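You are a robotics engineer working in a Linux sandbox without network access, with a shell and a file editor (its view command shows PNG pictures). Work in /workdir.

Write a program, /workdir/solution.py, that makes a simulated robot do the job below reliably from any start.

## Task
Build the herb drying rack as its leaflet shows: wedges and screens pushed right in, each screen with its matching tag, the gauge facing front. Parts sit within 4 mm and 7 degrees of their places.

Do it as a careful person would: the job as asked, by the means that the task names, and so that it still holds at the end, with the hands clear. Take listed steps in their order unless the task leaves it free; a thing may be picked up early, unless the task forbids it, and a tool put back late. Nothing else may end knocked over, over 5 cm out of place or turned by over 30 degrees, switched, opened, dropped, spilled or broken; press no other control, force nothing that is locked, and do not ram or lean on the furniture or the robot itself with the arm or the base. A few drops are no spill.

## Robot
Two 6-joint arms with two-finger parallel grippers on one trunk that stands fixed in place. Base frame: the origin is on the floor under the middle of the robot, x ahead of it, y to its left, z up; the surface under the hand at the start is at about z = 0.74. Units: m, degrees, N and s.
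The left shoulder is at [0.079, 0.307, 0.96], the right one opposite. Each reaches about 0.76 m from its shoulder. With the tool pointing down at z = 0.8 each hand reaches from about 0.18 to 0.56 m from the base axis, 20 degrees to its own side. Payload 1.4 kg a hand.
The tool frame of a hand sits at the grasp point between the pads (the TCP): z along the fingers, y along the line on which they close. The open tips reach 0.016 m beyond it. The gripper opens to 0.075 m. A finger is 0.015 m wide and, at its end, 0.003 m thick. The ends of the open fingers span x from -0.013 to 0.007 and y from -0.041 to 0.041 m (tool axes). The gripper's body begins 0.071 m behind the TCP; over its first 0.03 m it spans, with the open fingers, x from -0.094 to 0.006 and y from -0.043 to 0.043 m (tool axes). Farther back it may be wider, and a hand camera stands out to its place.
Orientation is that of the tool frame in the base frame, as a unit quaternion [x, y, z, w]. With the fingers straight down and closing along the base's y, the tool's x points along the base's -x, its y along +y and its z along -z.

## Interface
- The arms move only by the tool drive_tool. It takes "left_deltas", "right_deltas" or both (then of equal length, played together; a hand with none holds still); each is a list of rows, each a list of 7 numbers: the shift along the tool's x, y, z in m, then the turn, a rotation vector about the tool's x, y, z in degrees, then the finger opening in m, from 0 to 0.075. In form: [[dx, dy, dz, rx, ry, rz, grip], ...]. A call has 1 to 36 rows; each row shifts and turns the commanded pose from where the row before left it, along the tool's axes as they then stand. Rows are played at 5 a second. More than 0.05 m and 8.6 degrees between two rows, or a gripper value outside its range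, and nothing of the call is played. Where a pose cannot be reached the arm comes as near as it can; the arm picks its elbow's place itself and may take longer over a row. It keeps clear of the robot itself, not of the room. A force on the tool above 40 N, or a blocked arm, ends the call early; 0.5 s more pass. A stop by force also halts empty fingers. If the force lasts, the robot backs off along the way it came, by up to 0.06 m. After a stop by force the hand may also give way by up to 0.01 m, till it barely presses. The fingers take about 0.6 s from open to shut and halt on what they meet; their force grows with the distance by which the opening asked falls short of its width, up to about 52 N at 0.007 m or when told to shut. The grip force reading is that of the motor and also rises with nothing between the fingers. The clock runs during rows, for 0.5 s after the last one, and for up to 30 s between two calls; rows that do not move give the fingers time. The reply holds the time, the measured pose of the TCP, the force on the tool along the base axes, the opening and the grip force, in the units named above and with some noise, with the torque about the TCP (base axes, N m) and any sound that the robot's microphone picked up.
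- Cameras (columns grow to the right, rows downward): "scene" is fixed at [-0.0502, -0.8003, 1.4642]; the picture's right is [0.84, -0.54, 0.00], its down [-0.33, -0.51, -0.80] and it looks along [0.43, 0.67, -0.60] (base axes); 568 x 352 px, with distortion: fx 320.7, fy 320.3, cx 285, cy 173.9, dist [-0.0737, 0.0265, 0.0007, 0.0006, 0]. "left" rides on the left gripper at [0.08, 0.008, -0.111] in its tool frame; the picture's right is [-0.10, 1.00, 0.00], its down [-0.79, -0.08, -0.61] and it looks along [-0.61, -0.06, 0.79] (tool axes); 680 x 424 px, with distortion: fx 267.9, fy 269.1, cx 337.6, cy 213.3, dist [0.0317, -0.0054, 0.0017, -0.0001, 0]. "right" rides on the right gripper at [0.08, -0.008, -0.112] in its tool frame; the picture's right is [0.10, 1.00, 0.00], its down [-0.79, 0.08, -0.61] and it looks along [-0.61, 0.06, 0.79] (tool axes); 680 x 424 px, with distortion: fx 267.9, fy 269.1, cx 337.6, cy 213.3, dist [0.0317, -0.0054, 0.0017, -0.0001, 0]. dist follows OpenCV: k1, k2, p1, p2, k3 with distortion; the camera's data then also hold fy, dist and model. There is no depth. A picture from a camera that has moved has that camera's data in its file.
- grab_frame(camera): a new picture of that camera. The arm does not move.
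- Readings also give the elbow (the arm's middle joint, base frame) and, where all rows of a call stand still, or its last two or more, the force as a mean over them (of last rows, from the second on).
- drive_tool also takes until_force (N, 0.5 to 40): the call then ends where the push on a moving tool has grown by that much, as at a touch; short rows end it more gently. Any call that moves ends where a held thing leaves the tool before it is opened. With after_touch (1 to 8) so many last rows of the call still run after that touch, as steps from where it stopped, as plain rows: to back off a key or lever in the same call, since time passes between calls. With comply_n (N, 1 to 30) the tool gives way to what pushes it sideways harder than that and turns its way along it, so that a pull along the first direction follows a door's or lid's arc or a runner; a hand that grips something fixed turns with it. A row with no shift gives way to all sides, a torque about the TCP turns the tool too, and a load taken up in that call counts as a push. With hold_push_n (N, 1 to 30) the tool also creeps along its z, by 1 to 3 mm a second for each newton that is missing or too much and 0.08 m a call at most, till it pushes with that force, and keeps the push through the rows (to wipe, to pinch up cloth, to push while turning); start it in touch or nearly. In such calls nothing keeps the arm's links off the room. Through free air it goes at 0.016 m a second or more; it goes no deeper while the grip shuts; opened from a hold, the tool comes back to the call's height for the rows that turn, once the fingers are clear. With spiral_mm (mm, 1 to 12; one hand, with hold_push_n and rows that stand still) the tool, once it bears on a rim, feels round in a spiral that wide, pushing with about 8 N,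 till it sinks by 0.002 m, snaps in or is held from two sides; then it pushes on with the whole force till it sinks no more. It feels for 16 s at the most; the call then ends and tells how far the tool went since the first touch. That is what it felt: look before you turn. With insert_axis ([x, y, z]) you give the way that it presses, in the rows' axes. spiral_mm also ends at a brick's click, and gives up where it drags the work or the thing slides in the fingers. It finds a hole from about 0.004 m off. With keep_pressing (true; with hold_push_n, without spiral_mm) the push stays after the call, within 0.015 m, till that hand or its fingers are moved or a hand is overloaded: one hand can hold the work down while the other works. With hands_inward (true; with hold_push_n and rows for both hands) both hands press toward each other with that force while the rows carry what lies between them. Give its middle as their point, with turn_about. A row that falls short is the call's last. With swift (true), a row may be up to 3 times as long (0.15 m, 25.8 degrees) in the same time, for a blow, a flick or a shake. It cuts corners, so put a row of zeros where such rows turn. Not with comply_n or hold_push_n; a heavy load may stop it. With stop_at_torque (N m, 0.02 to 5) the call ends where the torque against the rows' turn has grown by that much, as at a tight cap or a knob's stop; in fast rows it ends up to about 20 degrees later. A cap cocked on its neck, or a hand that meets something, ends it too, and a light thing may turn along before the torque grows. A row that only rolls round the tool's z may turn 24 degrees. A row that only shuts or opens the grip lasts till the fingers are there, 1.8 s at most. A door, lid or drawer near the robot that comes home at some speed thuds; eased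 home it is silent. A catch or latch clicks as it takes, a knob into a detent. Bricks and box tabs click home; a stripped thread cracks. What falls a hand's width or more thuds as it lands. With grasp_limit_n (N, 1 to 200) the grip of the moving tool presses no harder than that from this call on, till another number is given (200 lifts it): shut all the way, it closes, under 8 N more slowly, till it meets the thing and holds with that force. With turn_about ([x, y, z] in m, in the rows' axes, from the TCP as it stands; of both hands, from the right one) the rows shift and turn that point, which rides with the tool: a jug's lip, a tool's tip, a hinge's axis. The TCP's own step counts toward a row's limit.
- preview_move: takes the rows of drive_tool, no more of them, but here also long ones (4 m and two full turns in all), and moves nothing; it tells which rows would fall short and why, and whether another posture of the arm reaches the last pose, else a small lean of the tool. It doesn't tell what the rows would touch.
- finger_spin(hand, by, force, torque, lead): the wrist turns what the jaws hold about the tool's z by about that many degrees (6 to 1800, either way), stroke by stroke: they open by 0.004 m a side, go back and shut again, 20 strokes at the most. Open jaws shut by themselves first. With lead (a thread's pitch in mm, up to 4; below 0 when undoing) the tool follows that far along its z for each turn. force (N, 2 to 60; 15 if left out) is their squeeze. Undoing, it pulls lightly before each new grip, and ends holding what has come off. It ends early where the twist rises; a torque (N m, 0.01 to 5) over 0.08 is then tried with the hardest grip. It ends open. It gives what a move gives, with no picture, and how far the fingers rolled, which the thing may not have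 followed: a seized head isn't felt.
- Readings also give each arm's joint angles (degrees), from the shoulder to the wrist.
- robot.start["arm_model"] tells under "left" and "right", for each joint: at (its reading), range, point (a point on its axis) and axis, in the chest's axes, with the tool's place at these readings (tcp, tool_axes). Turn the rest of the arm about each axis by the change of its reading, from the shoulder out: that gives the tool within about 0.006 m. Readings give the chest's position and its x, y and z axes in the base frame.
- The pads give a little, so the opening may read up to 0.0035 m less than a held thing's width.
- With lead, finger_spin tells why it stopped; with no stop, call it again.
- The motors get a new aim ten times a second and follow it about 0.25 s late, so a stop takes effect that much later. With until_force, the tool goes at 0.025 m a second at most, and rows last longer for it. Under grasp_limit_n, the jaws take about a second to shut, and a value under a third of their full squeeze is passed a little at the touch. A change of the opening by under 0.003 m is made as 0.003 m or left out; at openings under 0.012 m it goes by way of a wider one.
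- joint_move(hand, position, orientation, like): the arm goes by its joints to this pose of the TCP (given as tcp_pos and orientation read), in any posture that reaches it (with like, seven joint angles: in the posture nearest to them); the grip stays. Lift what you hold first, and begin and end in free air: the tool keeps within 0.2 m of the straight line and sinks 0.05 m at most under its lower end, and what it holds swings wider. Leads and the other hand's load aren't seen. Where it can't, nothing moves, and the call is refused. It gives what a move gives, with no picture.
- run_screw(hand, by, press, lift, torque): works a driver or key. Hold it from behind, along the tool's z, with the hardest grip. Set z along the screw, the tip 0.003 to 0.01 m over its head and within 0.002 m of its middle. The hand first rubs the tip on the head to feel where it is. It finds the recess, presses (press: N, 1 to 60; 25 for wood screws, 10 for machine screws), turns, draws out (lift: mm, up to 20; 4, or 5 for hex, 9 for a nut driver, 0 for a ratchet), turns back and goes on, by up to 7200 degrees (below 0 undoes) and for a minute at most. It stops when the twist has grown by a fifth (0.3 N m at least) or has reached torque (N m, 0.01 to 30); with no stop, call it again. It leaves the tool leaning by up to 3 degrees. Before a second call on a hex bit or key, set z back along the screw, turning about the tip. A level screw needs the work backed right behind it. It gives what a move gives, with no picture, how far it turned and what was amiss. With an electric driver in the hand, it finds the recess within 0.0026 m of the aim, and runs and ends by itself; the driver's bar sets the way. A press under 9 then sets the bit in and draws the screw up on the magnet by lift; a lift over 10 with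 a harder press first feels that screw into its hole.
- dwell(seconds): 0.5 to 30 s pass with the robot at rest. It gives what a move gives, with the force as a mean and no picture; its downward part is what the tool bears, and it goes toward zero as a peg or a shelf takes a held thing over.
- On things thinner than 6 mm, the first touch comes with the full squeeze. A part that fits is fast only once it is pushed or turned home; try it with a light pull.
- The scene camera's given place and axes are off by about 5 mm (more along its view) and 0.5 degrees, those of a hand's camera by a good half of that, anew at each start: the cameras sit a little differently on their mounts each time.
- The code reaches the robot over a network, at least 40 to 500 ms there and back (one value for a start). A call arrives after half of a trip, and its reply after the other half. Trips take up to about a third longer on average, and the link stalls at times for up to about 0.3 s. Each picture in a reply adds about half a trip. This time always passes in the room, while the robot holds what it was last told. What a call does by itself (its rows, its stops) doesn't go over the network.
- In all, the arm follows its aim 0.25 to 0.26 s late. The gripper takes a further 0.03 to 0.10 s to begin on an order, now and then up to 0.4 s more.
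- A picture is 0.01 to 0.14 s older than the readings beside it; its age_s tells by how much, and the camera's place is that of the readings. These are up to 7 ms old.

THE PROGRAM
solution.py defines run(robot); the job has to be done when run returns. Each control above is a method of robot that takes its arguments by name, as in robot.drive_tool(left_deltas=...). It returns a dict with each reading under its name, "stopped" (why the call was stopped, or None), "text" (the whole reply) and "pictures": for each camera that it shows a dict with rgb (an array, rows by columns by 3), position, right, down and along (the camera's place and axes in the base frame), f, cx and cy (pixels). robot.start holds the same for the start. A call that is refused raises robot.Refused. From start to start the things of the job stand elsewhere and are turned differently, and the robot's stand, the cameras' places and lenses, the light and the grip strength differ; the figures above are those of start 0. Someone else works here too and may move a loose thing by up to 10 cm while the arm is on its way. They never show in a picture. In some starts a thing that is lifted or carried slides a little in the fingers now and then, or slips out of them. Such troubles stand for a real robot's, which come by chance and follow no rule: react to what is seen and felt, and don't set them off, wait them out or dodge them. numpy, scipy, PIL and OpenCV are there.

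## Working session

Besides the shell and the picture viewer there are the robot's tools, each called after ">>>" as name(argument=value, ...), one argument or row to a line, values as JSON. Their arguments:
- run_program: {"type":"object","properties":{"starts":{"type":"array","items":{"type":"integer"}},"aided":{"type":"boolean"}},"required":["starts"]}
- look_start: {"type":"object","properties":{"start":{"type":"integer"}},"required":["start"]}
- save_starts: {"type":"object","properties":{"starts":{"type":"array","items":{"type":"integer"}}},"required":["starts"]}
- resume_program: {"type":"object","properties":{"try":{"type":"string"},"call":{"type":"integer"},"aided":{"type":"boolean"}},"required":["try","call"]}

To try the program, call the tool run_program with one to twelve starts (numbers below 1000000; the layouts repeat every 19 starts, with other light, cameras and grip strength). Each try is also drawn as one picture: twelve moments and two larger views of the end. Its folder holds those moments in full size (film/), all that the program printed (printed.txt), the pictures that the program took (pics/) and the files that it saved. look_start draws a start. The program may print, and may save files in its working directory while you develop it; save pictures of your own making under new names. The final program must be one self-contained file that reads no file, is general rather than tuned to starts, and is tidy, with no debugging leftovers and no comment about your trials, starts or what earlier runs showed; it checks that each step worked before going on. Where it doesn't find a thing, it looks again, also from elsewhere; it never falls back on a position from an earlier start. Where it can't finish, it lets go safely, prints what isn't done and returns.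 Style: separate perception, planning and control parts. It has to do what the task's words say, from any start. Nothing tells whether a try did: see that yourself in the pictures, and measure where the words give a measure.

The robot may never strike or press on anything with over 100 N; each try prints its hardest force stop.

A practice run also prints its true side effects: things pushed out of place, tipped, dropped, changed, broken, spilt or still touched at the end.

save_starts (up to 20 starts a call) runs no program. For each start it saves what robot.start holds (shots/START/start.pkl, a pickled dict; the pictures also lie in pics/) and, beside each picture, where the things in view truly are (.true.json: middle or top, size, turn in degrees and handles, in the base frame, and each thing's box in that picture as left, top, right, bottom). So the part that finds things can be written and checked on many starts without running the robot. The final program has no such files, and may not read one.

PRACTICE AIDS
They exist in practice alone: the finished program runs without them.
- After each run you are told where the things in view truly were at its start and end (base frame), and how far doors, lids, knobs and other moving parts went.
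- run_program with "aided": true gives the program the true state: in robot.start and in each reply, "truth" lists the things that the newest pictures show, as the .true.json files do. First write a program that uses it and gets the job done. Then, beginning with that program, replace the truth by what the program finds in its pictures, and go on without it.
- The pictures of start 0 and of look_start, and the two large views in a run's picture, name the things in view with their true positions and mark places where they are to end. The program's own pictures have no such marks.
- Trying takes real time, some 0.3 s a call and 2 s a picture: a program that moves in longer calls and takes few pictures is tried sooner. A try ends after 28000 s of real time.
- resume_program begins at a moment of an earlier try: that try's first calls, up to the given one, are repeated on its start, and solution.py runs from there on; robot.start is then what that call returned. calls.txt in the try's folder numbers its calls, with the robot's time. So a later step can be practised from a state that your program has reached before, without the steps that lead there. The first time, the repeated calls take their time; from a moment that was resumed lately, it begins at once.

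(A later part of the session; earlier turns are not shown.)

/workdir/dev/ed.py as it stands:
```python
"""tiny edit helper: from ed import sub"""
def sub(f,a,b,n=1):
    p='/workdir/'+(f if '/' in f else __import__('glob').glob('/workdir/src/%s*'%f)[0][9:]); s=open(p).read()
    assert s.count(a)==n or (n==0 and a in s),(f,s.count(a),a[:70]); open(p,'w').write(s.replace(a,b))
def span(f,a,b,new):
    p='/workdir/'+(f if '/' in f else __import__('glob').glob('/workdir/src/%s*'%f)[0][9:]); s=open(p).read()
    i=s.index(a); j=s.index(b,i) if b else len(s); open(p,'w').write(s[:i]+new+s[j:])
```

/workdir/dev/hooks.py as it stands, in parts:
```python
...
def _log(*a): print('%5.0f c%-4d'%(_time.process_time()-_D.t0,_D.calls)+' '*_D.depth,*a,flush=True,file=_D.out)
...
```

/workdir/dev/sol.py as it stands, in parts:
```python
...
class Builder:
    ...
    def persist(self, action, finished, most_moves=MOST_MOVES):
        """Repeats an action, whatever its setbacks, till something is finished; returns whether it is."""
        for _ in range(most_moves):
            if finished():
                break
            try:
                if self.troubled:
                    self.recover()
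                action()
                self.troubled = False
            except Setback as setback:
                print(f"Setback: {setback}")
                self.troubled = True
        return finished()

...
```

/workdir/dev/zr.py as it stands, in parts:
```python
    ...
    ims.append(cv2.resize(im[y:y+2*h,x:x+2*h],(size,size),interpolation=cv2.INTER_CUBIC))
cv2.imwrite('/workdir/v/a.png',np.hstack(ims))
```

```bash
cd /workdir/dev; cat > e133.py <<'E'
from ed import *
sub('78','except Setback as setback:','except (Setback, ValueError) as setback:')
sub('78','''till something is finished; returns whether it is."""''','''till something is finished; returns whether it is.
        A calculation that has no solution counts as a setback."""''')
sub('dev/run_steps.py','        nm()\n','''        try: nm()
        except ValueError: _log(_tb.format_exc()[-1500:]); raise
''')
E
PYTHONPATH=. python3 e133.py; cd ..; pkill -f g1.py; tail -3 /tmp/after2.txt; df -h . | tail -1; du -sh runs; ./db
```

```text
11 calendula tag  16s c3.7 l4 -90 30 -0>-151 30 0 | down z1 | l36 -61 -50 0>-0 -50 -0
10 nettle tag     15s c3.9 l4 90 10 0>69 10 -0 | down z1 | l36 -21 -55 0>-0 -55 -0
 7 nettle tag     12s c3.8 l4 -90 -5 0>-113 -5 0 | down z1 | r36 -23 -55 0>-0 -55 -0
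/dev/vda        252G  7.9G   74G  10% /
6.2G	runs
CK=None;STEPS=14;pass
imports
```

>>> run_program(
  starts=[95,96,97,98,99,100,101,103,104,105,107,108],
  aided=true,
)

```text
start 95: the program ran to its end; ended at 1699 s after 733 calls; force stops 0; side effects: none; picture: runs/045_start95/film.png
truly, at the start (base frame, m): side frame middle [0.575, 0.26, 0.872], turned -95.0 degrees; side frame middle [0.57, 0.208, 0.872], turned 85.0 degrees; top bar middle [0.474, -0.455, 0.76], turned -5.0 degrees; wedge key middle [0.4, -0.573, 0.752], turned 117.0 degrees; wedge key middle [0.257, -0.479, 0.764], turned 27.0 degrees; humidity gauge middle [0.498, -0.523, 0.788], turned -95.0 degrees; nettle screen middle [0.357, -0.32, 0.76], turned -95.0 degrees; nettle tag middle [0.366, 0.22, 0.771], turned -95.0 degrees; calendula screen middle [0.551, 0.075, 0.76], turned -95.0 degrees; calendula tag middle [0.371, 0.282, 0.771], turned -95.0 degrees; lavender screen middle [0.392, 0.089, 0.76], turned -95.0 degrees; lavender tag middle [0.435, 0.214, 0.771], turned -95.0 degrees; chamomile screen middle [0.516, -0.334, 0.76], turned -95.0 degrees; chamomile tag middle [0.441, 0.276, 0.771], turned -95.0 degrees; teal work board middle [0.452, -0.122, 0.757], turned -95.0 degrees; rack base middle [0.527, -0.129, 0.765], turned -95.0 degrees
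truly, at the end (base frame, m): side frame middle [0.533, -0.059, 0.876], turned -95.0 degrees; side frame middle [0.521, -0.199, 0.876], turned 85.0 degrees; top bar middle [0.527, -0.129, 0.964], turned 85.0 degrees; wedge key middle [0.533, -0.057, 0.985], turned -95.0 degrees; wedge key middle [0.521, -0.201, 0.985], turned 85.0 degrees; humidity gauge middle [0.527, -0.129, 0.99], turned -92.0 degrees; nettle screen middle [0.51, -0.128, 0.808], turned -95.0 degrees; nettle tag middle [0.466, -0.08, 0.819], turned -95.0 degrees; calendula screen middle [0.51, -0.127, 0.846], turned -95.0 degrees; calendula tag middle [0.466, -0.08, 0.857], turned -95.0 degrees; lavender screen middle [0.51, -0.125, 0.884], turned -95.0 degrees; lavender tag middle [0.466, -0.077, 0.895], turned -95.0 degrees; chamomile screen middle [0.51, -0.128, 0.922], turned -95.0 degrees; chamomile tag middle [0.465, -0.08, 0.933], turned -94.0 degrees; rack base middle [0.527, -0.129, 0.765], turned -95.0 degrees; teal work board middle [0.452, -0.122, 0.757], turned -95.0 degrees
Setback: the wedge isn't where it was
BUILT [] True

start 96: the program ran to its end; ended at 2074 s after 843 calls; force stops 0; side effects: none; picture: runs/045_start96/film.png
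truly, at the start (base frame, m): side frame middle [0.495, 0.283, 0.872], turned -90.0 degrees; side frame middle [0.496, 0.231, 0.872], turned 90.0 degrees; top bar middle [0.398, -0.528, 0.76], turned 117.0 degrees; wedge key middle [0.217, -0.454, 0.747], turned -32.0 degrees; wedge key middle [0.279, -0.533, 0.764], turned 67.0 degrees; humidity gauge middle [0.486, -0.503, 0.788], turned -90.0 degrees; nettle screen middle [0.328, -0.313, 0.76], turned -90.0 degrees; nettle tag middle [0.291, 0.226, 0.771], turned -90.0 degrees; calendula screen middle [0.488, 0.097, 0.76], turned -90.0 degrees; calendula tag middle [0.29, 0.288, 0.771], turned -90.0 degrees; lavender screen middle [0.328, 0.097, 0.76], turned -90.0 degrees; lavender tag middle [0.361, 0.226, 0.771], turned -90.0 degrees; chamomile screen middle [0.488, -0.313, 0.76], turned -90.0 degrees; chamomile tag middle [0.36, 0.288, 0.771], turned -90.0 degrees; teal work board middle [0.406, -0.108, 0.757], turned -90.0 degrees; rack base middle [0.481, -0.108, 0.765], turned -90.0 degrees
truly, at the end (base frame, m): side frame middle [0.482, -0.038, 0.876], turned -90.0 degrees; side frame middle [0.482, -0.178, 0.876], turned 90.0 degrees; top bar middle [0.481, -0.108, 0.964], turned -90.0 degrees; wedge key middle [0.482, -0.036, 0.985], turned -90.0 degrees; wedge key middle [0.481, -0.181, 0.985], turned 90.0 degrees; humidity gauge middle [0.482, -0.108, 0.99], turned -88.0 degrees; nettle screen middle [0.464, -0.109, 0.808], turned -90.0 degrees; calendula screen middle [0.464, -0.109, 0.846], turned -90.0 degrees; lavender screen middle [0.464, -0.11, 0.884], turned -89.0 degrees; chamomile screen middle [0.464, -0.108, 0.922], turned -90.0 degrees; rack base middle [0.481, -0.108, 0.765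], turned -90.0 degrees; teal work board middle [0.406, -0.108, 0.757], turned -90.0 degrees
Setback: the nettle tag has shifted in the fingers
Setback: the nettle tag has shifted in the fingers
Setback: the calendula tag has missed its seat
BUILT [] True

start 97: the program ran to its end; ended at 1578 s after 629 calls; force stops 0; side effects: none; picture: runs/045_start97/film.png
truly, at the start (base frame, m): side frame middle [0.488, 0.34, 0.872], turned -85.0 degrees; side frame middle [0.493, 0.288, 0.872], turned 95.0 degrees; top bar middle [0.516, -0.381, 0.76], turned 5.0 degrees; wedge key middle [0.296, -0.387, 0.764], turned 51.0 degrees; wedge key middle [0.402, -0.463, 0.764], turned 6.0 degrees; humidity gauge middle [0.552, -0.443, 0.788], turned -85.0 degrees; nettle screen middle [0.377, -0.269, 0.76], turned -85.0 degrees; nettle tag middle [0.289, 0.264, 0.771], turned -85.0 degrees; calendula screen middle [0.498, 0.154, 0.76], turned -85.0 degrees; calendula tag middle [0.283, 0.326, 0.771], turned -85.0 degrees; lavender screen middle [0.338, 0.139, 0.76], turned -85.0 degrees; lavender tag middle [0.359, 0.271, 0.771], turned -85.0 degrees; chamomile screen middle [0.536, -0.254, 0.76], turned -85.0 degrees; chamomile tag middle [0.353, 0.333, 0.771], turned -85.0 degrees; teal work board middle [0.435, -0.058, 0.757], turned -85.0 degrees; rack base middle [0.51, -0.05, 0.765], turned -85.0 degrees
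truly, at the end (base frame, m): side frame middle [0.504, 0.019, 0.876], turned -84.0 degrees; side frame middle [0.517, -0.12, 0.876], turned 95.0 degrees; top bar middle [0.51, -0.05, 0.964], turned 96.0 degrees; wedge key middle [0.503, 0.022, 0.985], turned -84.0 degrees; wedge key middle [0.517, -0.122, 0.985], turned 96.0 degrees; humidity gauge middle [0.552, -0.443, 0.788], turned -85.0 degrees; nettle screen middle [0.493, -0.054, 0.808], turned -85.0 degrees; nettle tag middle [0.33, -0.069, 0.754], turned -66.0 degrees; calendula screen middle [0.498, 0.154, 0.76], turned -85.0 degrees; lavender screen middle [0.338, 0.139, 0.76], turned -85.0 degrees; lavender tag middle [0.359, 0.271, 0.771], turned -85.0 degrees; chamomile screen middle [0.536, -0.254, 0.76], turned -85.0 degrees; teal work board middle [0.435, -0.058, 0.757], turned -85.0 degrees; rack base middle [0.51, -0.051, 0.765], turned -85.0 degrees
Setback: the right arm was stopped: out of reach
Setback: the right arm was stopped: out of reach
Setback: the nettle tag has shifted in the fingers
Setback: no way was found to handle the nettle tag
Setback: no way was found to handle the nettle tag
Setback: no way was found to handle the nettle tag
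Setback: no way was found to handle the nettle tag
Setback: no way was found to handle the nettle tag
Setback: no way was found to handle the nettle tag
Setback: no way was found to handle the nettle tag
Setback: no way was found to handle the nettle tag
Setback: no way was found to handle the nettle tag
Setback: no way was found to handle the nettle tag
Setback: no way was found to handle the nettle tag
Setback: no way was found to handle the nettle tag
Setback: no way was found to handle the nettle tag
Setback: no way was found to handle the nettle tag
UNDONE ['nettle tag'] True

start 98: the program ran to its end; ended at 2283 s after 895 calls; force stops 0; side effects: none; picture: runs/045_start98/film.png
truly, at the start (base frame, m): side frame middle [0.584, 0.355, 0.872], turned -90.0 degrees; side frame middle [0.584, 0.303, 0.872], turned 90.0 degrees; top bar middle [0.546, -0.366, 0.76], turned 0.0 degrees; wedge key middle [0.474, -0.067, 0.764], turned 81.0 degrees; wedge key middle [0.474, -0.452, 0.764], turned 31.0 degrees; humidity gauge middle [0.577, -0.431, 0.788], turned -90.0 degrees; nettle screen middle [0.419, -0.184, 0.76], turned -1.0 degrees; nettle tag middle [0.379, 0.298, 0.771], turned -90.0 degrees; calendula screen middle [0.577, 0.169, 0.76], turned -90.0 degrees; calendula tag middle [0.379, 0.36, 0.771], turned -90.0 degrees; lavender screen middle [0.417, 0.169, 0.76], turned -90.0 degrees; lavender tag middle [0.449, 0.298, 0.771], turned -90.0 degrees; chamomile screen middle [0.578, -0.241, 0.76], turned -90.0 degrees; chamomile tag middle [0.449, 0.36, 0.771], turned -90.0 degrees; teal work board middle [0.495, -0.036, 0.757], turned -90.0 degrees; rack base middle [0.57, -0.036, 0.765], turned -90.0 degrees
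truly, at the end (base frame, m): side frame middle [0.571, 0.034, 0.876], turned -90.0 degrees; side frame middle [0.571, -0.106, 0.876], turned 90.0 degrees; top bar middle [0.571, -0.035, 0.964], turned 90.0 degrees; wedge key middle [0.57, 0.036, 0.985], turned -90.0 degrees; wedge key middle [0.572, -0.108, 0.985], turned 90.0 degrees; humidity gauge middle [0.57, -0.036, 0.99], turned -89.0 degrees; nettle screen middle [0.553, -0.037, 0.808], turned -90.0 degrees; nettle tag middle [0.505, 0.007, 0.819], turned -89.0 degrees; calendula screen middle [0.554, -0.038, 0.846], turned -90.0 degrees; calendula tag middle [0.505, 0.007, 0.857], turned -90.0 degrees; lavender screen middle [0.554, -0.037, 0.884], turned -90.0 degrees; lavender tag middle [0.505, 0.007, 0.895], turned -89.0 degrees; chamomile screen middle [0.554, -0.038, 0.922], turned -90.0 degrees; chamomile tag middle [0.505, 0.006, 0.933], turned -90.0 degrees; teal work board middle [0.495, -0.036, 0.757], turned -90.0 degrees; rack base middle [0.57, -0.036, 0.765], turned -90.0 degrees
Setback: the wedge isn't where it was
Setback: the nettle tag has missed its seat
Setback: the chamomile tag has missed its seat
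BUILT [] True

start 99: the program ran to its end; ended at 2392 s after 943 calls; force stops 0; side effects: none; picture: runs/045_start99/film.png
truly, at the start (base frame, m): side frame middle [0.575, 0.399, 0.872], turned -92.0 degrees; side frame middle [0.573, 0.347, 0.872], turned 88.0 degrees; top bar middle [0.359, -0.396, 0.76], turned -172.0 degrees; wedge key middle [0.338, -0.034, 0.764], turned 64.0 degrees; wedge key middle [0.578, -0.452, 0.747], turned 8.0 degrees; humidity gauge middle [0.542, -0.3, 0.783], turned -14.0 degrees; nettle screen middle [0.386, -0.19, 0.76], turned -92.0 degrees; nettle tag middle [0.368, 0.35, 0.771], turned -92.0 degrees; calendula screen middle [0.561, 0.214, 0.76], turned -92.0 degrees; calendula tag middle [0.37, 0.412, 0.771], turned -92.0 degrees; lavender screen middle [0.384, 0.212, 0.76], turned -119.0 degrees; lavender tag middle [0.438, 0.347, 0.771], turned -92.0 degrees; chamomile screen middle [0.546, -0.196, 0.76], turned -92.0 degrees; chamomile tag middle [0.44, 0.409, 0.771], turned -92.0 degrees; plantain salve tin middle [0.373, -0.616, 0.749], turned -92.0 degrees; wrapped soap middle [0.532, -0.651, 0.749], turned -8.0 degrees
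truly, at the end (base frame, m): side frame middle [0.549, 0.079, 0.876], turned -92.0 degrees; side frame middle [0.544, -0.061, 0.876], turned 88.0 degrees; top bar middle [0.547, 0.009, 0.964], turned -92.0 degrees; wedge key middle [0.544, -0.063, 0.985], turned 88.0 degrees; wedge key middle [0.549, 0.08, 0.985], turned -92.0 degrees; humidity gauge middle [0.547, 0.009, 0.99], turned -91.0 degrees; nettle screen middle [0.529, 0.008, 0.808], turned -92.0 degrees; nettle tag middle [0.483, 0.054, 0.819], turned -92.0 degrees; calendula screen middle [0.529, 0.009, 0.846], turned -92.0 degrees; calendula tag middle [0.483, 0.055, 0.857], turned -92.0 degrees; lavender screen middle [0.529, 0.008, 0.884], turned -92.0 degrees; lavender tag middle [0.483, 0.054, 0.895], turned -92.0 degrees; chamomile screen middle [0.53, 0.011, 0.922], turned -92.0 degrees; chamomile tag middle [0.483, 0.057, 0.933], turned -92.0 degrees; teal work board middle [0.471, 0.012, 0.757], turned -92.0 degrees; rack base middle [0.546, 0.009, 0.765], turned -92.0 degrees
Setback: no way was found to handle the wedge
Setback: no way was found to handle the wedge
Setback: the nettle tag has shifted in the fingers
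Setback: the left arm was stopped: out of reach
BUILT [] True

start 100: the program ran to its end; ended at 2390 s after 972 calls; force stops 0; side effects: dr bar is still touched; picture: runs/045_start100/film.png
truly, at the start (base frame, m): side frame middle [0.612, 0.294, 0.872], turned -92.0 degrees; side frame middle [0.61, 0.242, 0.872], turned 88.0 degrees; top bar middle [0.544, -0.425, 0.76], turned -2.0 degrees; wedge key middle [0.337, -0.438, 0.764], turned 148.0 degrees; wedge key middle [0.382, -0.556, 0.747], turned 165.0 degrees; humidity gauge middle [0.571, -0.491, 0.788], turned -92.0 degrees; nettle screen middle [0.421, -0.295, 0.76], turned -92.0 degrees; nettle tag middle [0.405, 0.245, 0.771], turned -92.0 degrees; calendula screen middle [0.597, 0.109, 0.76], turned -92.0 degrees; calendula tag middle [0.408, 0.307, 0.771], turned -92.0 degrees; lavender screen middle [0.437, 0.115, 0.76], turned -92.0 degrees; lavender tag middle [0.475, 0.243, 0.771], turned -92.0 degrees; chamomile screen middle [0.581, -0.301, 0.76], turned -92.0 degrees; chamomile tag middle [0.478, 0.304, 0.771], turned -92.0 degrees; teal work board middle [0.507, -0.093, 0.757], turned -92.0 degrees; rack base middle [0.582, -0.096, 0.765], turned -92.0 degrees
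truly, at the end (base frame, m): side frame middle [0.584, -0.026, 0.876], turned -93.0 degrees; side frame middle [0.579, -0.166, 0.876], turned 88.0 degrees; top bar middle [0.292, -0.258, 0.839], turned -60.0 degrees; wedge key middle [0.337, -0.438, 0.764], turned 148.0 degrees; wedge key middle [0.382, -0.556, 0.747], turned 165.0 degrees; humidity gauge middle [0.571, -0.491, 0.788], turned -92.0 degrees; nettle screen middle [0.421, -0.295, 0.76], turned -92.0 degrees; calendula screen middle [0.597, 0.109, 0.76], turned -92.0 degrees; lavender screen middle [0.437, 0.115, 0.76], turned -92.0 degrees; chamomile screen middle [0.581, -0.301, 0.76], turned -92.0 degrees; teal work board middle [0.507, -0.093, 0.757], turned -92.0 degrees; rack base middle [0.582, -0.096, 0.765], turned -92.0 degrees; plantain salve tin middle [0.407, -0.72, 0.749], turned -92.0 degrees
solution.py:3444: UserWarning: Gimbal lock detected. Setting third angle to zero since it is not possible to uniquely determine all angles.
  _after(None,'plan_transfer',lambda t,w,p,*a:_log('plan',p.name,_ts(t)))
Setback: the top bar has shifted in the fingers
Setback: the right hand doesn't get to its place
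Setback: the right hand doesn't get to its place
Setback: the fingers did not close on the top bar
Setback: the fingers did not close on the top bar
Setback: the fingers did not close on the top bar
Setback: the fingers did not close on the top bar
Setback: the fingers did not close on the top bar
Setback: the fingers did not close on the top bar
Setback: the fingers did not close on the top bar
Setback: the right hand doesn't get to its place
Setback: the fingers did not close on the top bar
Setback: the fingers did not close on the top bar
Setback: the fingers did not close on the top bar
Setback: the fingers did not close on the top bar
Setback: the fingers did not close on the top bar
Setback: the fingers did not close on the top bar
Setback: the fingers did not close on the top bar
Setback: the fingers did not close on the top bar
Setback: the fingers did not close on the top bar
Setback: the fingers did not close on the top bar
Setback: the fingers did not close on the top bar
Setback: the fingers did not close on the top bar
Setback: the fingers did not close on the top bar
Setback: the fingers did not close on the top bar
Setback: the fingers did not close on the top bar
Setback: the fingers did not close on the top bar
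Setback: the fingers did not close on the top bar
Setback: the fingers did not close on the top bar
Setback: the fingers did not close on the top bar
Setback: the left arm can't reach that far
Setback: there is no place for the top bar
Setback: there is no place for the top bar
Setback: the left arm can't reach that far
Setback: the left arm can't reach that far
Setback: the left arm can't reach that far
Setback: there is no place for the top bar
UNDONE ['right frame'] False

start 101: the program ran to its end; ended at 2029 s after 844 calls; force stops 0; side effects: none; picture: runs/045_start101/film.png
truly, at the start (base frame, m): side frame middle [0.525, 0.359, 0.872], turned -90.0 degrees; side frame middle [0.525, 0.307, 0.872], turned 90.0 degrees; top bar middle [0.488, -0.362, 0.76], turned 0.0 degrees; wedge key middle [0.282, -0.051, 0.764], turned -177.0 degrees; wedge key middle [0.363, -0.459, 0.764], turned -5.0 degrees; humidity gauge middle [0.519, -0.427, 0.788], turned -90.0 degrees; nettle screen middle [0.36, -0.238, 0.76], turned -90.0 degrees; nettle tag middle [0.32, 0.301, 0.771], turned -90.0 degrees; calendula screen middle [0.518, 0.173, 0.76], turned -90.0 degrees; calendula tag middle [0.32, 0.363, 0.771], turned -90.0 degrees; lavender screen middle [0.358, 0.172, 0.76], turned -90.0 degrees; lavender tag middle [0.39, 0.301, 0.771], turned -90.0 degrees; chamomile screen middle [0.52, -0.237, 0.76], turned -90.0 degrees; chamomile tag middle [0.39, 0.363, 0.771], turned -90.0 degrees; teal work board middle [0.437, -0.032, 0.757], turned -90.0 degrees; plantain salve tin middle [0.365, -0.663, 0.749], turned -90.0 degrees
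truly, at the end (base frame, m): side frame middle [0.512, 0.038, 0.876], turned -90.0 degrees; side frame middle [0.513, -0.102, 0.876], turned 90.0 degrees; top bar middle [0.512, -0.032, 0.964], turned 90.0 degrees; wedge key middle [0.512, -0.104, 0.984], turned 90.0 degrees; wedge key middle [0.512, 0.041, 0.985], turned -90.0 degrees; humidity gauge middle [0.512, -0.031, 0.99], turned -90.0 degrees; nettle screen middle [0.495, -0.031, 0.808], turned -90.0 degrees; nettle tag middle [0.447, 0.013, 0.819], turned -90.0 degrees; calendula screen middle [0.495, -0.033, 0.846], turned -90.0 degrees; calendula tag middle [0.446, 0.011, 0.857], turned -90.0 degrees; lavender screen middle [0.495, -0.031, 0.884], turned -89.0 degrees; lavender tag middle [0.446, 0.012, 0.895], turned -89.0 degrees; chamomile screen middle [0.495, -0.032, 0.922], turned -90.0 degrees; chamomile tag middle [0.446, 0.012, 0.933], turned -90.0 degrees; teal work board middle [0.437, -0.032, 0.757], turned -90.0 degrees; rack base middle [0.512, -0.032, 0.765], turned -90.0 degrees
BUILT [] True

start 103: the program ran to its end; ended at 2006 s after 814 calls; force stops 0; side effects: none; picture: runs/045_start103/film.png
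truly, at the start (base frame, m): side frame middle [0.604, 0.313, 0.872], turned -95.0 degrees; side frame middle [0.599, 0.262, 0.872], turned 85.0 degrees; top bar middle [0.498, -0.401, 0.76], turned -5.0 degrees; wedge key middle [0.303, -0.446, 0.764], turned 130.0 degrees; wedge key middle [0.633, -0.442, 0.747], turned -90.0 degrees; humidity gauge middle [0.526, -0.514, 0.771], turned -101.0 degrees; nettle screen middle [0.382, -0.265, 0.76], turned -95.0 degrees; nettle tag middle [0.395, 0.276, 0.771], turned -95.0 degrees; calendula screen middle [0.579, 0.129, 0.76], turned -95.0 degrees; calendula tag middle [0.401, 0.337, 0.771], turned -95.0 degrees; lavender screen middle [0.42, 0.144, 0.76], turned -95.0 degrees; lavender tag middle [0.465, 0.269, 0.771], turned -95.0 degrees; chamomile screen middle [0.542, -0.279, 0.76], turned -95.0 degrees; chamomile tag middle [0.47, 0.331, 0.771], turned -95.0 degrees; teal work board middle [0.479, -0.068, 0.757], turned -95.0 degrees; rack base middle [0.553, -0.075, 0.765], turned -95.0 degrees
truly, at the end (base frame, m): side frame middle [0.56, -0.005, 0.876], turned -95.0 degrees; side frame middle [0.548, -0.145, 0.876], turned 85.0 degrees; top bar middle [0.554, -0.074, 0.964], turned 85.0 degrees; wedge key middle [0.547, -0.146, 0.985], turned 85.0 degrees; wedge key middle [0.56, -0.002, 0.985], turned -95.0 degrees; humidity gauge middle [0.554, -0.074, 0.99], turned -98.0 degrees; nettle screen middle [0.537, -0.071, 0.808], turned -95.0 degrees; calendula screen middle [0.537, -0.072, 0.846], turned -95.0 degrees; lavender screen middle [0.536, -0.073, 0.884], turned -95.0 degrees; chamomile screen middle [0.537, -0.072, 0.922], turned -95.0 degrees; chamomile tag middle [0.493, -0.024, 0.933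], turned -95.0 degrees; plantain salve tin middle [0.346, -0.689, 0.749], turned -95.0 degrees; teal work board middle [0.479, -0.068, 0.757], turned -95.0 degrees; wrapped soap middle [0.502, -0.733, 0.749], turned -11.0 degrees; rack base middle [0.553, -0.075, 0.765], turned -95.0 degrees
Setback: the right arm was stopped: out of reach
BUILT [] True

start 104: the program ran to its end; ended at 2019 s after 785 calls; force stops 0; side effects: none; picture: runs/045_start104/film.png
truly, at the start (base frame, m): side frame middle [0.612, 0.331, 0.872], turned -96.0 degrees; side frame middle [0.607, 0.28, 0.872], turned 84.0 degrees; top bar middle [0.497, -0.381, 0.76], turned -6.0 degrees; wedge key middle [0.373, -0.429, 0.764], turned -172.0 degrees; wedge key middle [0.317, -0.476, 0.759], turned 94.0 degrees; humidity gauge middle [0.512, -0.474, 0.783], turned -112.0 degrees; nettle screen middle [0.383, -0.244, 0.76], turned -96.0 degrees; nettle tag middle [0.402, 0.296, 0.771], turned -96.0 degrees; calendula screen middle [0.585, 0.147, 0.76], turned -96.0 degrees; calendula tag middle [0.409, 0.358, 0.771], turned -96.0 degrees; lavender screen middle [0.426, 0.164, 0.76], turned -96.0 degrees; lavender tag middle [0.472, 0.289, 0.771], turned -96.0 degrees; chamomile screen middle [0.542, -0.26, 0.76], turned -96.0 degrees; chamomile tag middle [0.478, 0.351, 0.771], turned -96.0 degrees; teal work board middle [0.481, -0.048, 0.757], turned -96.0 degrees; rack base middle [0.556, -0.056, 0.765], turned -96.0 degrees
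truly, at the end (base frame, m): side frame middle [0.549, -0.126, 0.876], turned 84.0 degrees; top bar middle [0.557, -0.056, 0.964], turned 84.0 degrees; wedge key middle [0.564, 0.016, 0.985], turned -96.0 degrees; wedge key middle [0.549, -0.126, 0.985], turned 84.0 degrees; humidity gauge middle [0.556, -0.056, 0.99], turned -97.0 degrees; nettle screen middle [0.539, -0.055, 0.808], turned -96.0 degrees; calendula screen middle [0.54, -0.054, 0.846], turned -96.0 degrees; lavender screen middle [0.54, -0.052, 0.884], turned -96.0 degrees; lavender tag middle [0.496, -0.003, 0.895], turned -97.0 degrees; chamomile screen middle [0.539, -0.053, 0.922], turned -96.0 degrees; chamomile tag middle [0.496, -0.005, 0.933], turned -96.0 degrees; plantain salve tin middle [0.341, -0.667, 0.749], turned -96.0 degrees; teal work board middle [0.482, -0.048, 0.757], turned -96.0 degrees; rack base middle [0.556, -0.056, 0.765], turned -96.0 degrees; wrapped soap middle [0.497, -0.714, 0.749], turned -12.0 degrees
Setback: the right arm was stopped: stopped in row 16 (right hand): the held thing left the tool; the commanded pose is now the measured one
Setback: the chamomile tag isn't where it was
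BUILT [] True

start 105: the program ran to its end; ended at 2014 s after 846 calls; force stops 0; side effects: none; picture: runs/045_start105/film.png
truly, at the start (base frame, m): side frame middle [0.48, 0.442, 0.872], turned -88.0 degrees; side frame middle [0.482, 0.39, 0.872], turned 92.0 degrees; top bar middle [0.467, -0.28, 0.76], turned 2.0 degrees; wedge key middle [0.297, -0.383, 0.764], turned 163.0 degrees; wedge key middle [0.533, -0.34, 0.764], turned -96.0 degrees; humidity gauge middle [0.5, -0.344, 0.788], turned -88.0 degrees; nettle screen middle [0.335, -0.16, 0.76], turned -88.0 degrees; nettle tag middle [0.277, 0.378, 0.771], turned -88.0 degrees; calendula screen middle [0.479, 0.256, 0.76], turned -88.0 degrees; calendula tag middle [0.275, 0.44, 0.771], turned -88.0 degrees; lavender screen middle [0.319, 0.25, 0.76], turned -88.0 degrees; lavender tag middle [0.347, 0.38, 0.771], turned -88.0 degrees; chamomile screen middle [0.511, -0.142, 0.76], turned 91.0 degrees; chamomile tag middle [0.345, 0.442, 0.771], turned -88.0 degrees; teal work board middle [0.405, 0.048, 0.757], turned -88.0 degrees; rack base middle [0.48, 0.051, 0.765], turned -88.0 degrees
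truly, at the end (base frame, m): side frame middle [0.478, 0.121, 0.876], turned -88.0 degrees; side frame middle [0.483, -0.019, 0.876], turned 92.0 degrees; top bar middle [0.48, 0.051, 0.964], turned 92.0 degrees; wedge key middle [0.483, -0.021, 0.985], turned 92.0 degrees; wedge key middle [0.478, 0.123, 0.985], turned -88.0 degrees; humidity gauge middle [0.48, 0.052, 0.99], turned -87.0 degrees; nettle screen middle [0.463, 0.051, 0.808], turned -88.0 degrees; nettle tag middle [0.413, 0.093, 0.819], turned -88.0 degrees; calendula screen middle [0.463, 0.051, 0.846], turned -88.0 degrees; calendula tag middle [0.414, 0.094, 0.857], turned -88.0 degrees; lavender screen middle [0.463, 0.049, 0.884], turned -88.0 degrees; lavender tag middle [0.413, 0.091, 0.895], turned -88.0 degrees; chamomile screen middle [0.463, 0.051, 0.922], turned -88.0 degrees; chamomile tag middle [0.413, 0.093, 0.933], turned -88.0 degrees; teal work board middle [0.405, 0.048, 0.757], turned -88.0 degrees; rack base middle [0.48, 0.051, 0.765], turned -88.0 degrees
Setback: the right arm was stopped: stopped in row 6 (right hand): the held thing left the tool; the commanded pose is now the measured one
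Setback: the top bar isn't where it was
Setback: the wedge isn't where it was
Setback: the wedge isn't where it was
Setback: there is no free way for the right arm
BUILT [] True

start 107: the program ran to its end; ended at 1939 s after 863 calls; force stops 0; side effects: none; picture: runs/045_start107/film.png
truly, at the start (base frame, m): side frame middle [0.508, 0.254, 0.872], turned -95.0 degrees; side frame middle [0.503, 0.203, 0.872], turned 85.0 degrees; top bar middle [0.4, -0.459, 0.76], turned -5.0 degrees; wedge key middle [0.198, -0.453, 0.764], turned 81.0 degrees; wedge key middle [0.229, -0.548, 0.764], turned 84.0 degrees; humidity gauge middle [0.423, -0.527, 0.788], turned -95.0 degrees; nettle screen middle [0.284, -0.323, 0.76], turned -95.0 degrees; nettle tag middle [0.299, 0.217, 0.771], turned -95.0 degrees; calendula screen middle [0.483, 0.07, 0.76], turned -95.0 degrees; calendula tag middle [0.304, 0.279, 0.771], turned -95.0 degrees; lavender screen middle [0.323, 0.085, 0.76], turned -95.0 degrees; lavender tag middle [0.368, 0.211, 0.771], turned -95.0 degrees; chamomile screen middle [0.444, -0.338, 0.76], turned -95.0 degrees; chamomile tag middle [0.374, 0.272, 0.771], turned -95.0 degrees; teal work board middle [0.381, -0.126, 0.757], turned -95.0 degrees; rack base middle [0.456, -0.133, 0.765], turned -95.0 degrees
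truly, at the end (base frame, m): side frame middle [0.463, -0.064, 0.876], turned -96.0 degrees; side frame middle [0.45, -0.203, 0.876], turned 85.0 degrees; top bar middle [0.456, -0.134, 0.964], turned 85.0 degrees; wedge key middle [0.464, -0.061, 0.985], turned -96.0 degrees; wedge key middle [0.45, -0.205, 0.985], turned 85.0 degrees; humidity gauge middle [0.456, -0.134, 0.99], turned -94.0 degrees; nettle screen middle [0.439, -0.13, 0.808], turned -96.0 degrees; nettle tag middle [0.396, -0.082, 0.819], turned -95.0 degrees; calendula screen middle [0.439, -0.133, 0.846], turned -95.0 degrees; calendula tag middle [0.396, -0.084, 0.857], turned -96.0 degrees; lavender screen middle [0.439, -0.134, 0.884], turned -95.0 degrees; lavender tag middle [0.395, -0.085, 0.895], turned -96.0 degrees; chamomile screen middle [0.439, -0.132, 0.922], turned -95.0 degrees; chamomile tag middle [0.396, -0.084, 0.933], turned -96.0 degrees; rack base middle [0.456, -0.133, 0.765], turned -95.0 degrees; teal work board middle [0.381, -0.126, 0.757], turned -95.0 degrees
Setback: the calendula screen isn't where it was
BUILT [] True

start 108: the program ran to its end; ended at 2055 s after 925 calls; force stops 0; side effects: none; picture: runs/045_start108/film.png
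truly, at the start (base frame, m): side frame middle [0.59, 0.248, 0.872], turned -94.0 degrees; side frame middle [0.586, 0.196, 0.872], turned 86.0 degrees; top bar middle [0.41, -0.529, 0.76], turned -103.0 degrees; wedge key middle [0.314, -0.44, 0.764], turned -100.0 degrees; wedge key middle [0.522, -0.458, 0.764], turned -75.0 degrees; humidity gauge middle [0.525, -0.535, 0.788], turned -94.0 degrees; nettle screen middle [0.381, -0.335, 0.76], turned -94.0 degrees; nettle tag middle [0.381, 0.206, 0.771], turned -94.0 degrees; calendula screen middle [0.569, 0.063, 0.76], turned -94.0 degrees; calendula tag middle [0.386, 0.267, 0.771], turned -94.0 degrees; lavender screen middle [0.409, 0.074, 0.76], turned -94.0 degrees; lavender tag middle [0.451, 0.201, 0.771], turned -94.0 degrees; chamomile screen middle [0.54, -0.346, 0.76], turned -94.0 degrees; chamomile tag middle [0.456, 0.262, 0.771], turned -94.0 degrees; teal work board middle [0.473, -0.136, 0.757], turned -94.0 degrees; rack base middle [0.547, -0.141, 0.765], turned -94.0 degrees
truly, at the end (base frame, m): side frame middle [0.553, -0.071, 0.876], turned -94.0 degrees; side frame middle [0.543, -0.211, 0.876], turned 86.0 degrees; top bar middle [0.548, -0.141, 0.964], turned -94.0 degrees; wedge key middle [0.542, -0.213, 0.985], turned 86.0 degrees; wedge key middle [0.553, -0.069, 0.985], turned -94.0 degrees; humidity gauge middle [0.547, -0.141, 0.99], turned -93.0 degrees; nettle screen middle [0.529, -0.141, 0.808], turned -93.0 degrees; calendula screen middle [0.531, -0.14, 0.846], turned -94.0 degrees; lavender screen middle [0.531, -0.139, 0.884], turned -94.0 degrees; lavender tag middle [0.486, -0.091, 0.895], turned -94.0 degrees; chamomile screen middle [0.531, -0.141,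 0.922], turned -94.0 degrees; chamomile tag middle [0.486, -0.093, 0.933], turned -95.0 degrees; teal work board middle [0.473, -0.136, 0.757], turned -94.0 degrees; rack base middle [0.548, -0.141, 0.765], turned -94.0 degrees
solution.py:3444: UserWarning: Gimbal lock detected. Setting third angle to zero since it is not possible to uniquely determine all angles.
  _after(None,'plan_transfer',lambda t,w,p,*a:_log('plan',p.name,_ts(t)))
Setback: the wedge isn't where it was
Setback: the right arm was stopped: stopped in row 3 (right hand): the held thing left the tool; the commanded pose is now the measured one
Setback: the right arm was stopped: out of reach
BUILT [] True
```

```bash
cd /workdir; ./lb 045_start100 100 260 | cut -c1-135 | head -50
```

```text
c111 stir err [-0.7 0. -1.4] rem 13.6/18 side [-0.5 0.5 0. -0.5 0.6 -0. ]
c114 stir err [-0.3 0.1 -0.4] rem -0.4/18 side [-0.2 0.4 0. -0.2 0.6 -0. ]
c122 SEATED left frame off (-0.7 -0.2 -0.5|-0.2 0.2 0.2)
c122 ==== STEP top bar
c122 plan top bar r48 c2.64 (-11 -330 21|-0 -24 0) > (-210 -51 309|31 -25 0)
c125 ERR top b [70.9 -1.7 0.1] tilt 0/0
c132 ERR top b [69.7 -1.3 -3.8] tilt 3/0
c133 ERR top b [69.5 -1.3 -3.8] tilt 3/0
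c136 ERR top b [58.7 36.6 0.8] tilt 0/4
c137 ERR top b [58.9 36.6 0.7] tilt 0/4
c140 ERR top b [59. 36.4 0.8] tilt 0/3
c148 ERR top b [59.1 36.2 0.9] tilt 0/1
c149 ERR top b [59.1 36.3 0.9] tilt 0/1
c152 ERR top b [ 0.8 67.4 1.8] tilt 1/1
c155 ERR top b [ 1.2 65.6 0.5] tilt 1/1
c168 stir err [ 0.6 -1.1 3.2] rem 36.0/35 side [ 0.8 -1.1 -1.1 0.4 -1.1 0. ]
c169 stir err [0.5 1.1 3. ] rem 36.2/35 side [ 0. 0.7 -1.8 0.1 0.7 -0. ]
c172 ERR top b [-0.4 78. -0.4] tilt 1/1
c174 ERR top b [-0.5 78. -0.2] tilt 1/1
c176 ERR top b [-0.8 77.7 -0.2] tilt 1/1
c178 ERR top b [-0.9 77.8 -0.2] tilt 1/1
c178 !!  top bar has shifted in the fingers
c181 ERR top b [-1.4 88.3 -0.4] tilt 1/1
c182 DRIFT right [ 3.6 -10.6 6.3] aim [ 0.8 25.8 -1.2 31. 3.1 8.1] is [-0.1 25.2 -1.4 30.5 1.9 8.7] (541.8 -277.9 928.0|171.1 33.6 171.
c183 SEATED right frame off (-0.3 0.1 0.3|-0.4 0.2 -0.4)
c185 SEATED left frame off (-0.3 0.4 -0.6|-0.1 0.1 0.4)
c185 plan top bar l16 c3.91 (58 15 250|-123 1 90) > (-150 23 289|-167 0 90)
c187 ERR top b [60. 66.4 -0. ] tilt 0/1
c188 ERR top b [60. 66.5 -0. ] tilt 0/0
c191 ERR top b [59.9 66.6 -0. ] tilt 0/0
c202 settle FAILED err [-4.9 3.7 1.1] 
c203 !!  right hand doesn't get to its place
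c206 ERR top b [59.7 66.2 -0.5] tilt 2/2
c207 ERR top b [59.7 66.2 -0.4] tilt 2/2
c209 SEATED right frame off (-0.2 -0.2 -0.3|-0.3 0.2 -0.3)
c211 SEATED left frame off (-0.4 -0.1 -0.8|-0.2 -0.0 0.2)
c211 plan top bar l16 c3.98 (-151 24 277|-167 -0 89) > (-60 92 290|-178 0 90)
c215 ERR top b [71.6 54.5 2. ] tilt 1/1
c216 ERR top b [71.6 54.5 2. ] tilt 1/1
c218 ERR top b [71.6 54.5 2. ] tilt 1/1
c229 settle FAILED err [ 8.5 -6.3 0.7] 
c230 !!  right hand doesn't get to its place
c234 ERR top b [71.8 53.7 0.3] tilt 1/1
c235 ERR top b [71.9 53.7 0.3] tilt 1/1
c237 SEATED right frame off (0.1 -0.1 0.2|-0.2 0.2 -0.3)
c239 SEATED left frame off (-0.7 -0.4 -0.1|-0.3 0.2 0.2)
c239 plan top bar l16 c4.27 (-61 93 293|-178 1 90) > (-109 100 335|-158 0 90)
c241 ERR top b [49.2 74.9 0.1] tilt 0/1
c242 ERR top b [49.3 74.9 0.2] tilt 0/1
c244 ERR top b [48.8 75.2 -0.6] tilt 1/2
```

```bash
cd /workdir; grep -a -h "TEXT" runs/045_*/log.txt | cut -c7-190; ./lb 045_start97 360 520 | cut -c1-135 | head -40
```

```text
c759   TEXT the right forearm leant on something, up to 5 N
c535   TEXT right hand out of reach, approached as far as the arm can: row 24 (row 24: the arm would meet the robot's body; short by 0.004 m and 0.0 degrees)
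c568   TEXT heard: thud
c568   TEXT stopped in row 16 (right hand): the held thing left the tool; the commanded pose is now the measured one
c127   TEXT stopped in row 6 (right hand): the held thing left the tool; the commanded pose is now the measured one
c413   TEXT stopped in row 3 (right hand): the held thing left the tool; the commanded pose is now the measured one
c435   TEXT right hand out of reach, approached as far as the arm can: row 1 (row 1: the arm would meet the robot's body; short by 0.004 m and 0.0 degrees)
c359   TEXT right hand out of reach, approached as far as the arm can: row 1 (row 1: the arm would meet the robot's body; short by 0.004 m and 0.0 degrees)
c373   TEXT right hand out of reach, approached as far as the arm can: row 1 (row 1: the arm would meet the robot's body; short by 0.004 m and 0.0 degrees)
c591   TEXT left hand out of reach, approached as far as the arm can: row 19 (row 19: the arm would meet the other arm; short by 0.005 m and 4.0 degrees)
c360 !!  right arm was stopped: out of reach
c367 SEATED right frame off (-0.3 -0.3 0.3|-0.1 -0.1 0.1)
c369 SEATED left frame off (0.1 0.0 -0.0|0.3 0.2 -0.3)
c369 plan nettle screen r14 c1.02 (-138 -204 21|0 -24 -0) > (-2 -0 69|0 -25 -0)
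c373 TEXT right hand out of reach, approached as far as the arm can: row 1 (row 1: the arm would meet the robot's body; short by 0.004 
c373 settle FAILED err [0. 0. 0.] 
c374 !!  right arm was stopped: out of reach
c381 SEATED right frame off (-0.5 -0.5 0.3|-0.1 -0.3 0.0)
c383 SEATED left frame off (0.2 0.1 0.2|0.2 0.3 -0.1)
c383 plan nettle screen r14 c1.94 (-134 -204 21|0 0 -0) > (-141 -133 21|-35 -0 0)
c402 plan nettle screen l14 c0.70 (-144 -131 19|-35 -25 -0) > (-2 0 67|0 -25 -0)
c441 SEATED nettle screen off (-0.8 -1.5 -0.1|-0.0 0.4 -0.0)
c441 ==== STEP nettle tag
c441 plan nettle tag l4 c1.40 (-114 326 36|-89 -10 -0) > (6 34 83|-90 -10 4)
c454 ERR nettl [-0.6 -9.1 1.5] tilt 2/0
c454 !!  nettle tag has shifted in the fingers
c457 ERR nettl [-0.7 -9.2 1.7] tilt 3/0
c458 ERR nettl [-0.8 -9.1 1.7] tilt 3/0
c460 SEATED nettle screen off (-1.5 -1.5 -0.2|0.1 0.2 -0.1)
c460 plan nettle tag l4 c3.49 (-115 326 59|-89 -9 -0) > (-90 -7 29|-71 -9 2)
c463 ERR nettl [ 1.9 -10.9 1.3] tilt 1/3
c464 ERR nettl [ 2.1 -11.5 0.6] tilt 2/3
c471 ERR nettl [15.6 -7.4 11.9] tilt 0/90
c471 search nettle tag
c481 plan nettle tag None
c481 !! Setback no way was found to handle the nettle tag
c484 search nettle tag
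c492 plan nettle tag None
c492 !! Setback no way was found to handle the nettle tag
c495 search nettle tag
c503 plan nettle tag None
c503 !! Setback no way was found to handle the nettle tag
c506 search nettle tag
c514 plan nettle tag None
c514 !! Setback no way was found to handle the nettle tag
c517 search nettle tag
```

```bash
cd /workdir; ./lg 045_start100 122 192 'settle\|glide\|relax\|travel\|ERR\|sits_\|SEATED' | cut -c1-120 | head -50;  ./lg 045_start97 441 482 'settle\|glide\|relax\|travel\|sits_\|SEATED' | cut -c1-120
```

```text
c122 pic 38 left OK 0.76 sidf 0.64/0.9/3087
c122 ==== STEP top bar
c122 plan top bar r48 c2.64 (-11.8 -330.2 21.8|-0.1 -24.9 0.1) > (-210.6 -51.9 309.8|31.9 -25.0 0) short 0
c122 take top bar
c125 pic 39 right OK 0.82 topb 0.49/0.3/833
c130 width 47.2 force 51
c132 pic 40 right OK 0.75 topb 0.20/0.7/841
c132 in hand moved [0.7 -0. 0.2 0. 2.9 -0. ]
c133 pic 41 right OK 0.75 topb 0.21/0.7/848
c133 hand_over top bar
c136 pic 42 right OK 0.51 topb 0.03/0.8/830
c137 pic 43 right OK 0.50 topb 0.00/0.8/825
c140 pic 44 left OK 0.87 topb 0.18/-0.3/418
c144 width 15.8 force 51
c148 pic 45 left OK 0.70 topb 0.17/0.3/846
c149 pic 46 left OK 0.70 topb 0.16/0.2/847
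c149 insert top bar
c151 observe 
c152 pic 47 left OK 0.79 topb 0.84/0.5/874
c152 in hand moved [-1. 0.7 1.6 0.9 0. -0.6]
c155 pic 48 right OK 0.66 topb 0.40/0.7/848
c155 seek 
c168 stir err [0.6 -1.1 3.2] f [1.7, -1.1, 0.3] rem 36.0/35 side [0.8 -1.1 -1.1 0.4 -1.1 0. ]
c169 stir err [0.5 1.1 3. ] f [-0.4, 0.4, 0.8] rem 36.2/35 side [0. 0.7 -1.8 0.1 0.7 -0. ]
c169 hover 
c171 observe 
c172 pic 49 left OK 0.78 topb 0.85/0.3/527
c172 in hand moved [1.3 -0.1 -0.1 0.8 44.6 0.2]
c174 pic 50 right OK 0.55 topb -0.04/0.4/560
c176 pic 51 right OK 0.30 topb -0.02/0.1/772
c178 pic 52 right OK 0.45 sidf 0.19/0.4/198 topb 0.01/-0.2/785
c178 !! Setback the top bar has shifted in the fingers
c178 recover 
c180 recheck_grip top bar
c181 pic 53 left OK 0.77 topb 0.85/0.4/716
c181 in hand moved [8.5 -0.3 -7.5 -0.1 -3.6 0.1]
c182 DRIFT right [3.6 -10.6 6.3] aim [0.8 25.8 -1.2 31. 3.1 8.1] is [-0.1 25.2 -1.4 30.5 1.9 8.7] (541.8 -277.9 928.0|17
c183 pic 54 right OK 0.83 sidf 0.87/0.8/3355 topb 0.01/0.9/319
c185 pic 55 right OK 0.72 sidf 0.72/0.8/2902 topb -0.03/0.3/139
c185 plan top bar l16 c3.91 (58.8 15.7 250.3|-123.7 1.2 90.6) > (-150.5 23.8 289.4|-167.3 0.8 90.8) short 0
c185 hand_over top bar
c187 pic 56 left OK 0.92 topb 0.45/0.3/603
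c188 pic 57 left OK 0.94 topb 0.47/0.3/603
c191 pic 58 right OK 0.44 topb -0.09/-0.4/796
c441 pic 87 left OK 0.66 nets 0.64/0.6/1275
c441 ==== STEP nettle tag
c441 plan nettle tag l4 c1.40 (-114.8 326.4 36.1|-89.8 -10.1 -0.2) > (6.5 34.3 83.9|-90.6 -10.1 4.8) short 0
c441 take nettle tag
c444 pic 88 left OK 0.89 nett 0.66/-0.2/222
c451 width 2.9 force 51
c453 pic 89 left OK 0.89 nett 0.34/-0.4/156
c454 pic 90 left OK 0.92 nett 0.85/0/103
c454 in hand moved [-8.9 -0.3 -0.5 1.5 -0.5 -0.4]
c454 ERR nettl [-0.6 -9.1 1.5] tilt 2/0
c454 insert nettle tag
c454 !! Setback the nettle tag has shifted in the fingers
c454 recover 
c456 recheck_grip nettle tag
c457 pic 91 left OK 0.92 nett 0.83/0/103
c457 ERR nettl [-0.7 -9.2 1.7] tilt 3/0
c458 pic 92 left OK 0.92 nett 0.80/0/103
c458 ERR nettl [-0.8 -9.1 1.7] tilt 3/0
c460 pic 93 right OK 0.94 nets 0.91/0.5/1012
c460 plan nettle tag l4 c3.49 (-115.2 326.2 59.1|-89.9 -9.7 -0.3) > (-90.4 -7.6 29.2|-71.5 -9.3 2.7) short 0
c460 set_down nettle tag
c463 pic 94 left OK 0.76 racb 0.17/-0.1/660 nett 1.10/0.8/112
c463 in hand moved [-1. -0.7 0.5 0.8 -0.3 -0. ]
c463 ERR nettl [1.9 -10.9 1.3] tilt 1/3
c464 pic 95 left OK 0.77 racb 0.11/-0.1/660 nett 1.10/0.8/112
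c464 ERR nettl [2.1 -11.5 0.6] tilt 2/3
c471 pic 96 left OK 0.75 racb 0.23/0.2/727 nett -0.11/0.4/157
c471 ERR nettl [15.6 -7.4 11.9] tilt 0/90
c471 locate nettle tag [nettle tag]
c471 search nettle tag
c473 scan 0.1300
c475 pic 97 left OK 0.72 
c477 pic 98 left OK 0.94 
c477 find nettle tag 0.1300
c477 examine nettle tag (-92.6 3.3 1.9|-160.0 89.8 0)
c479 pic 99 left OK 0.84 racb 0.30/-0.2/268
c481 pic 100 left OK 0.80 
c481 plan nettle tag None
c481 !! Setback no way was found to handle the nettle tag
c481 recover 
```

```bash
cd /workdir; cat > dev/mo.py <<'E'
"""mo.py cols scale RUN_start:n ... : overlays of several runs -> v/a.png"""
import sys,cv2,numpy as np
cols,sc=int(sys.argv[1]),float(sys.argv[2])
ims=[cv2.resize(cv2.imread('/workdir/runs/%s/o_%03d.jpg'%(a.split(':')[0].replace('_','_start'),int(a.split(':')[1]))),None,fx=sc,fy=sc,interpolation=cv2.INTER_AREA) for a in sys.argv[3:]]
while len(ims)%cols: ims.append(ims[0]*0)
cv2.imwrite('/workdir/v/a.png',np.vstack([np.hstack(ims[i:i+cols]) for i in range(0,len(ims),cols)]))
E
python3 dev/mo.py 2 0.7 045_100:39 045_100:40 045_97:88 045_97:90; ls runs/045_start100/bad_0[34]* runs/045_start97/bad_0[89]* | xargs -n1 basename | tr '\n' ' '
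```

```text
bad_040.pkl bad_041.pkl bad_042.pkl bad_043.pkl bad_045.pkl bad_046.pkl bad_049.pkl bad_089.pkl bad_090.pkl 
```

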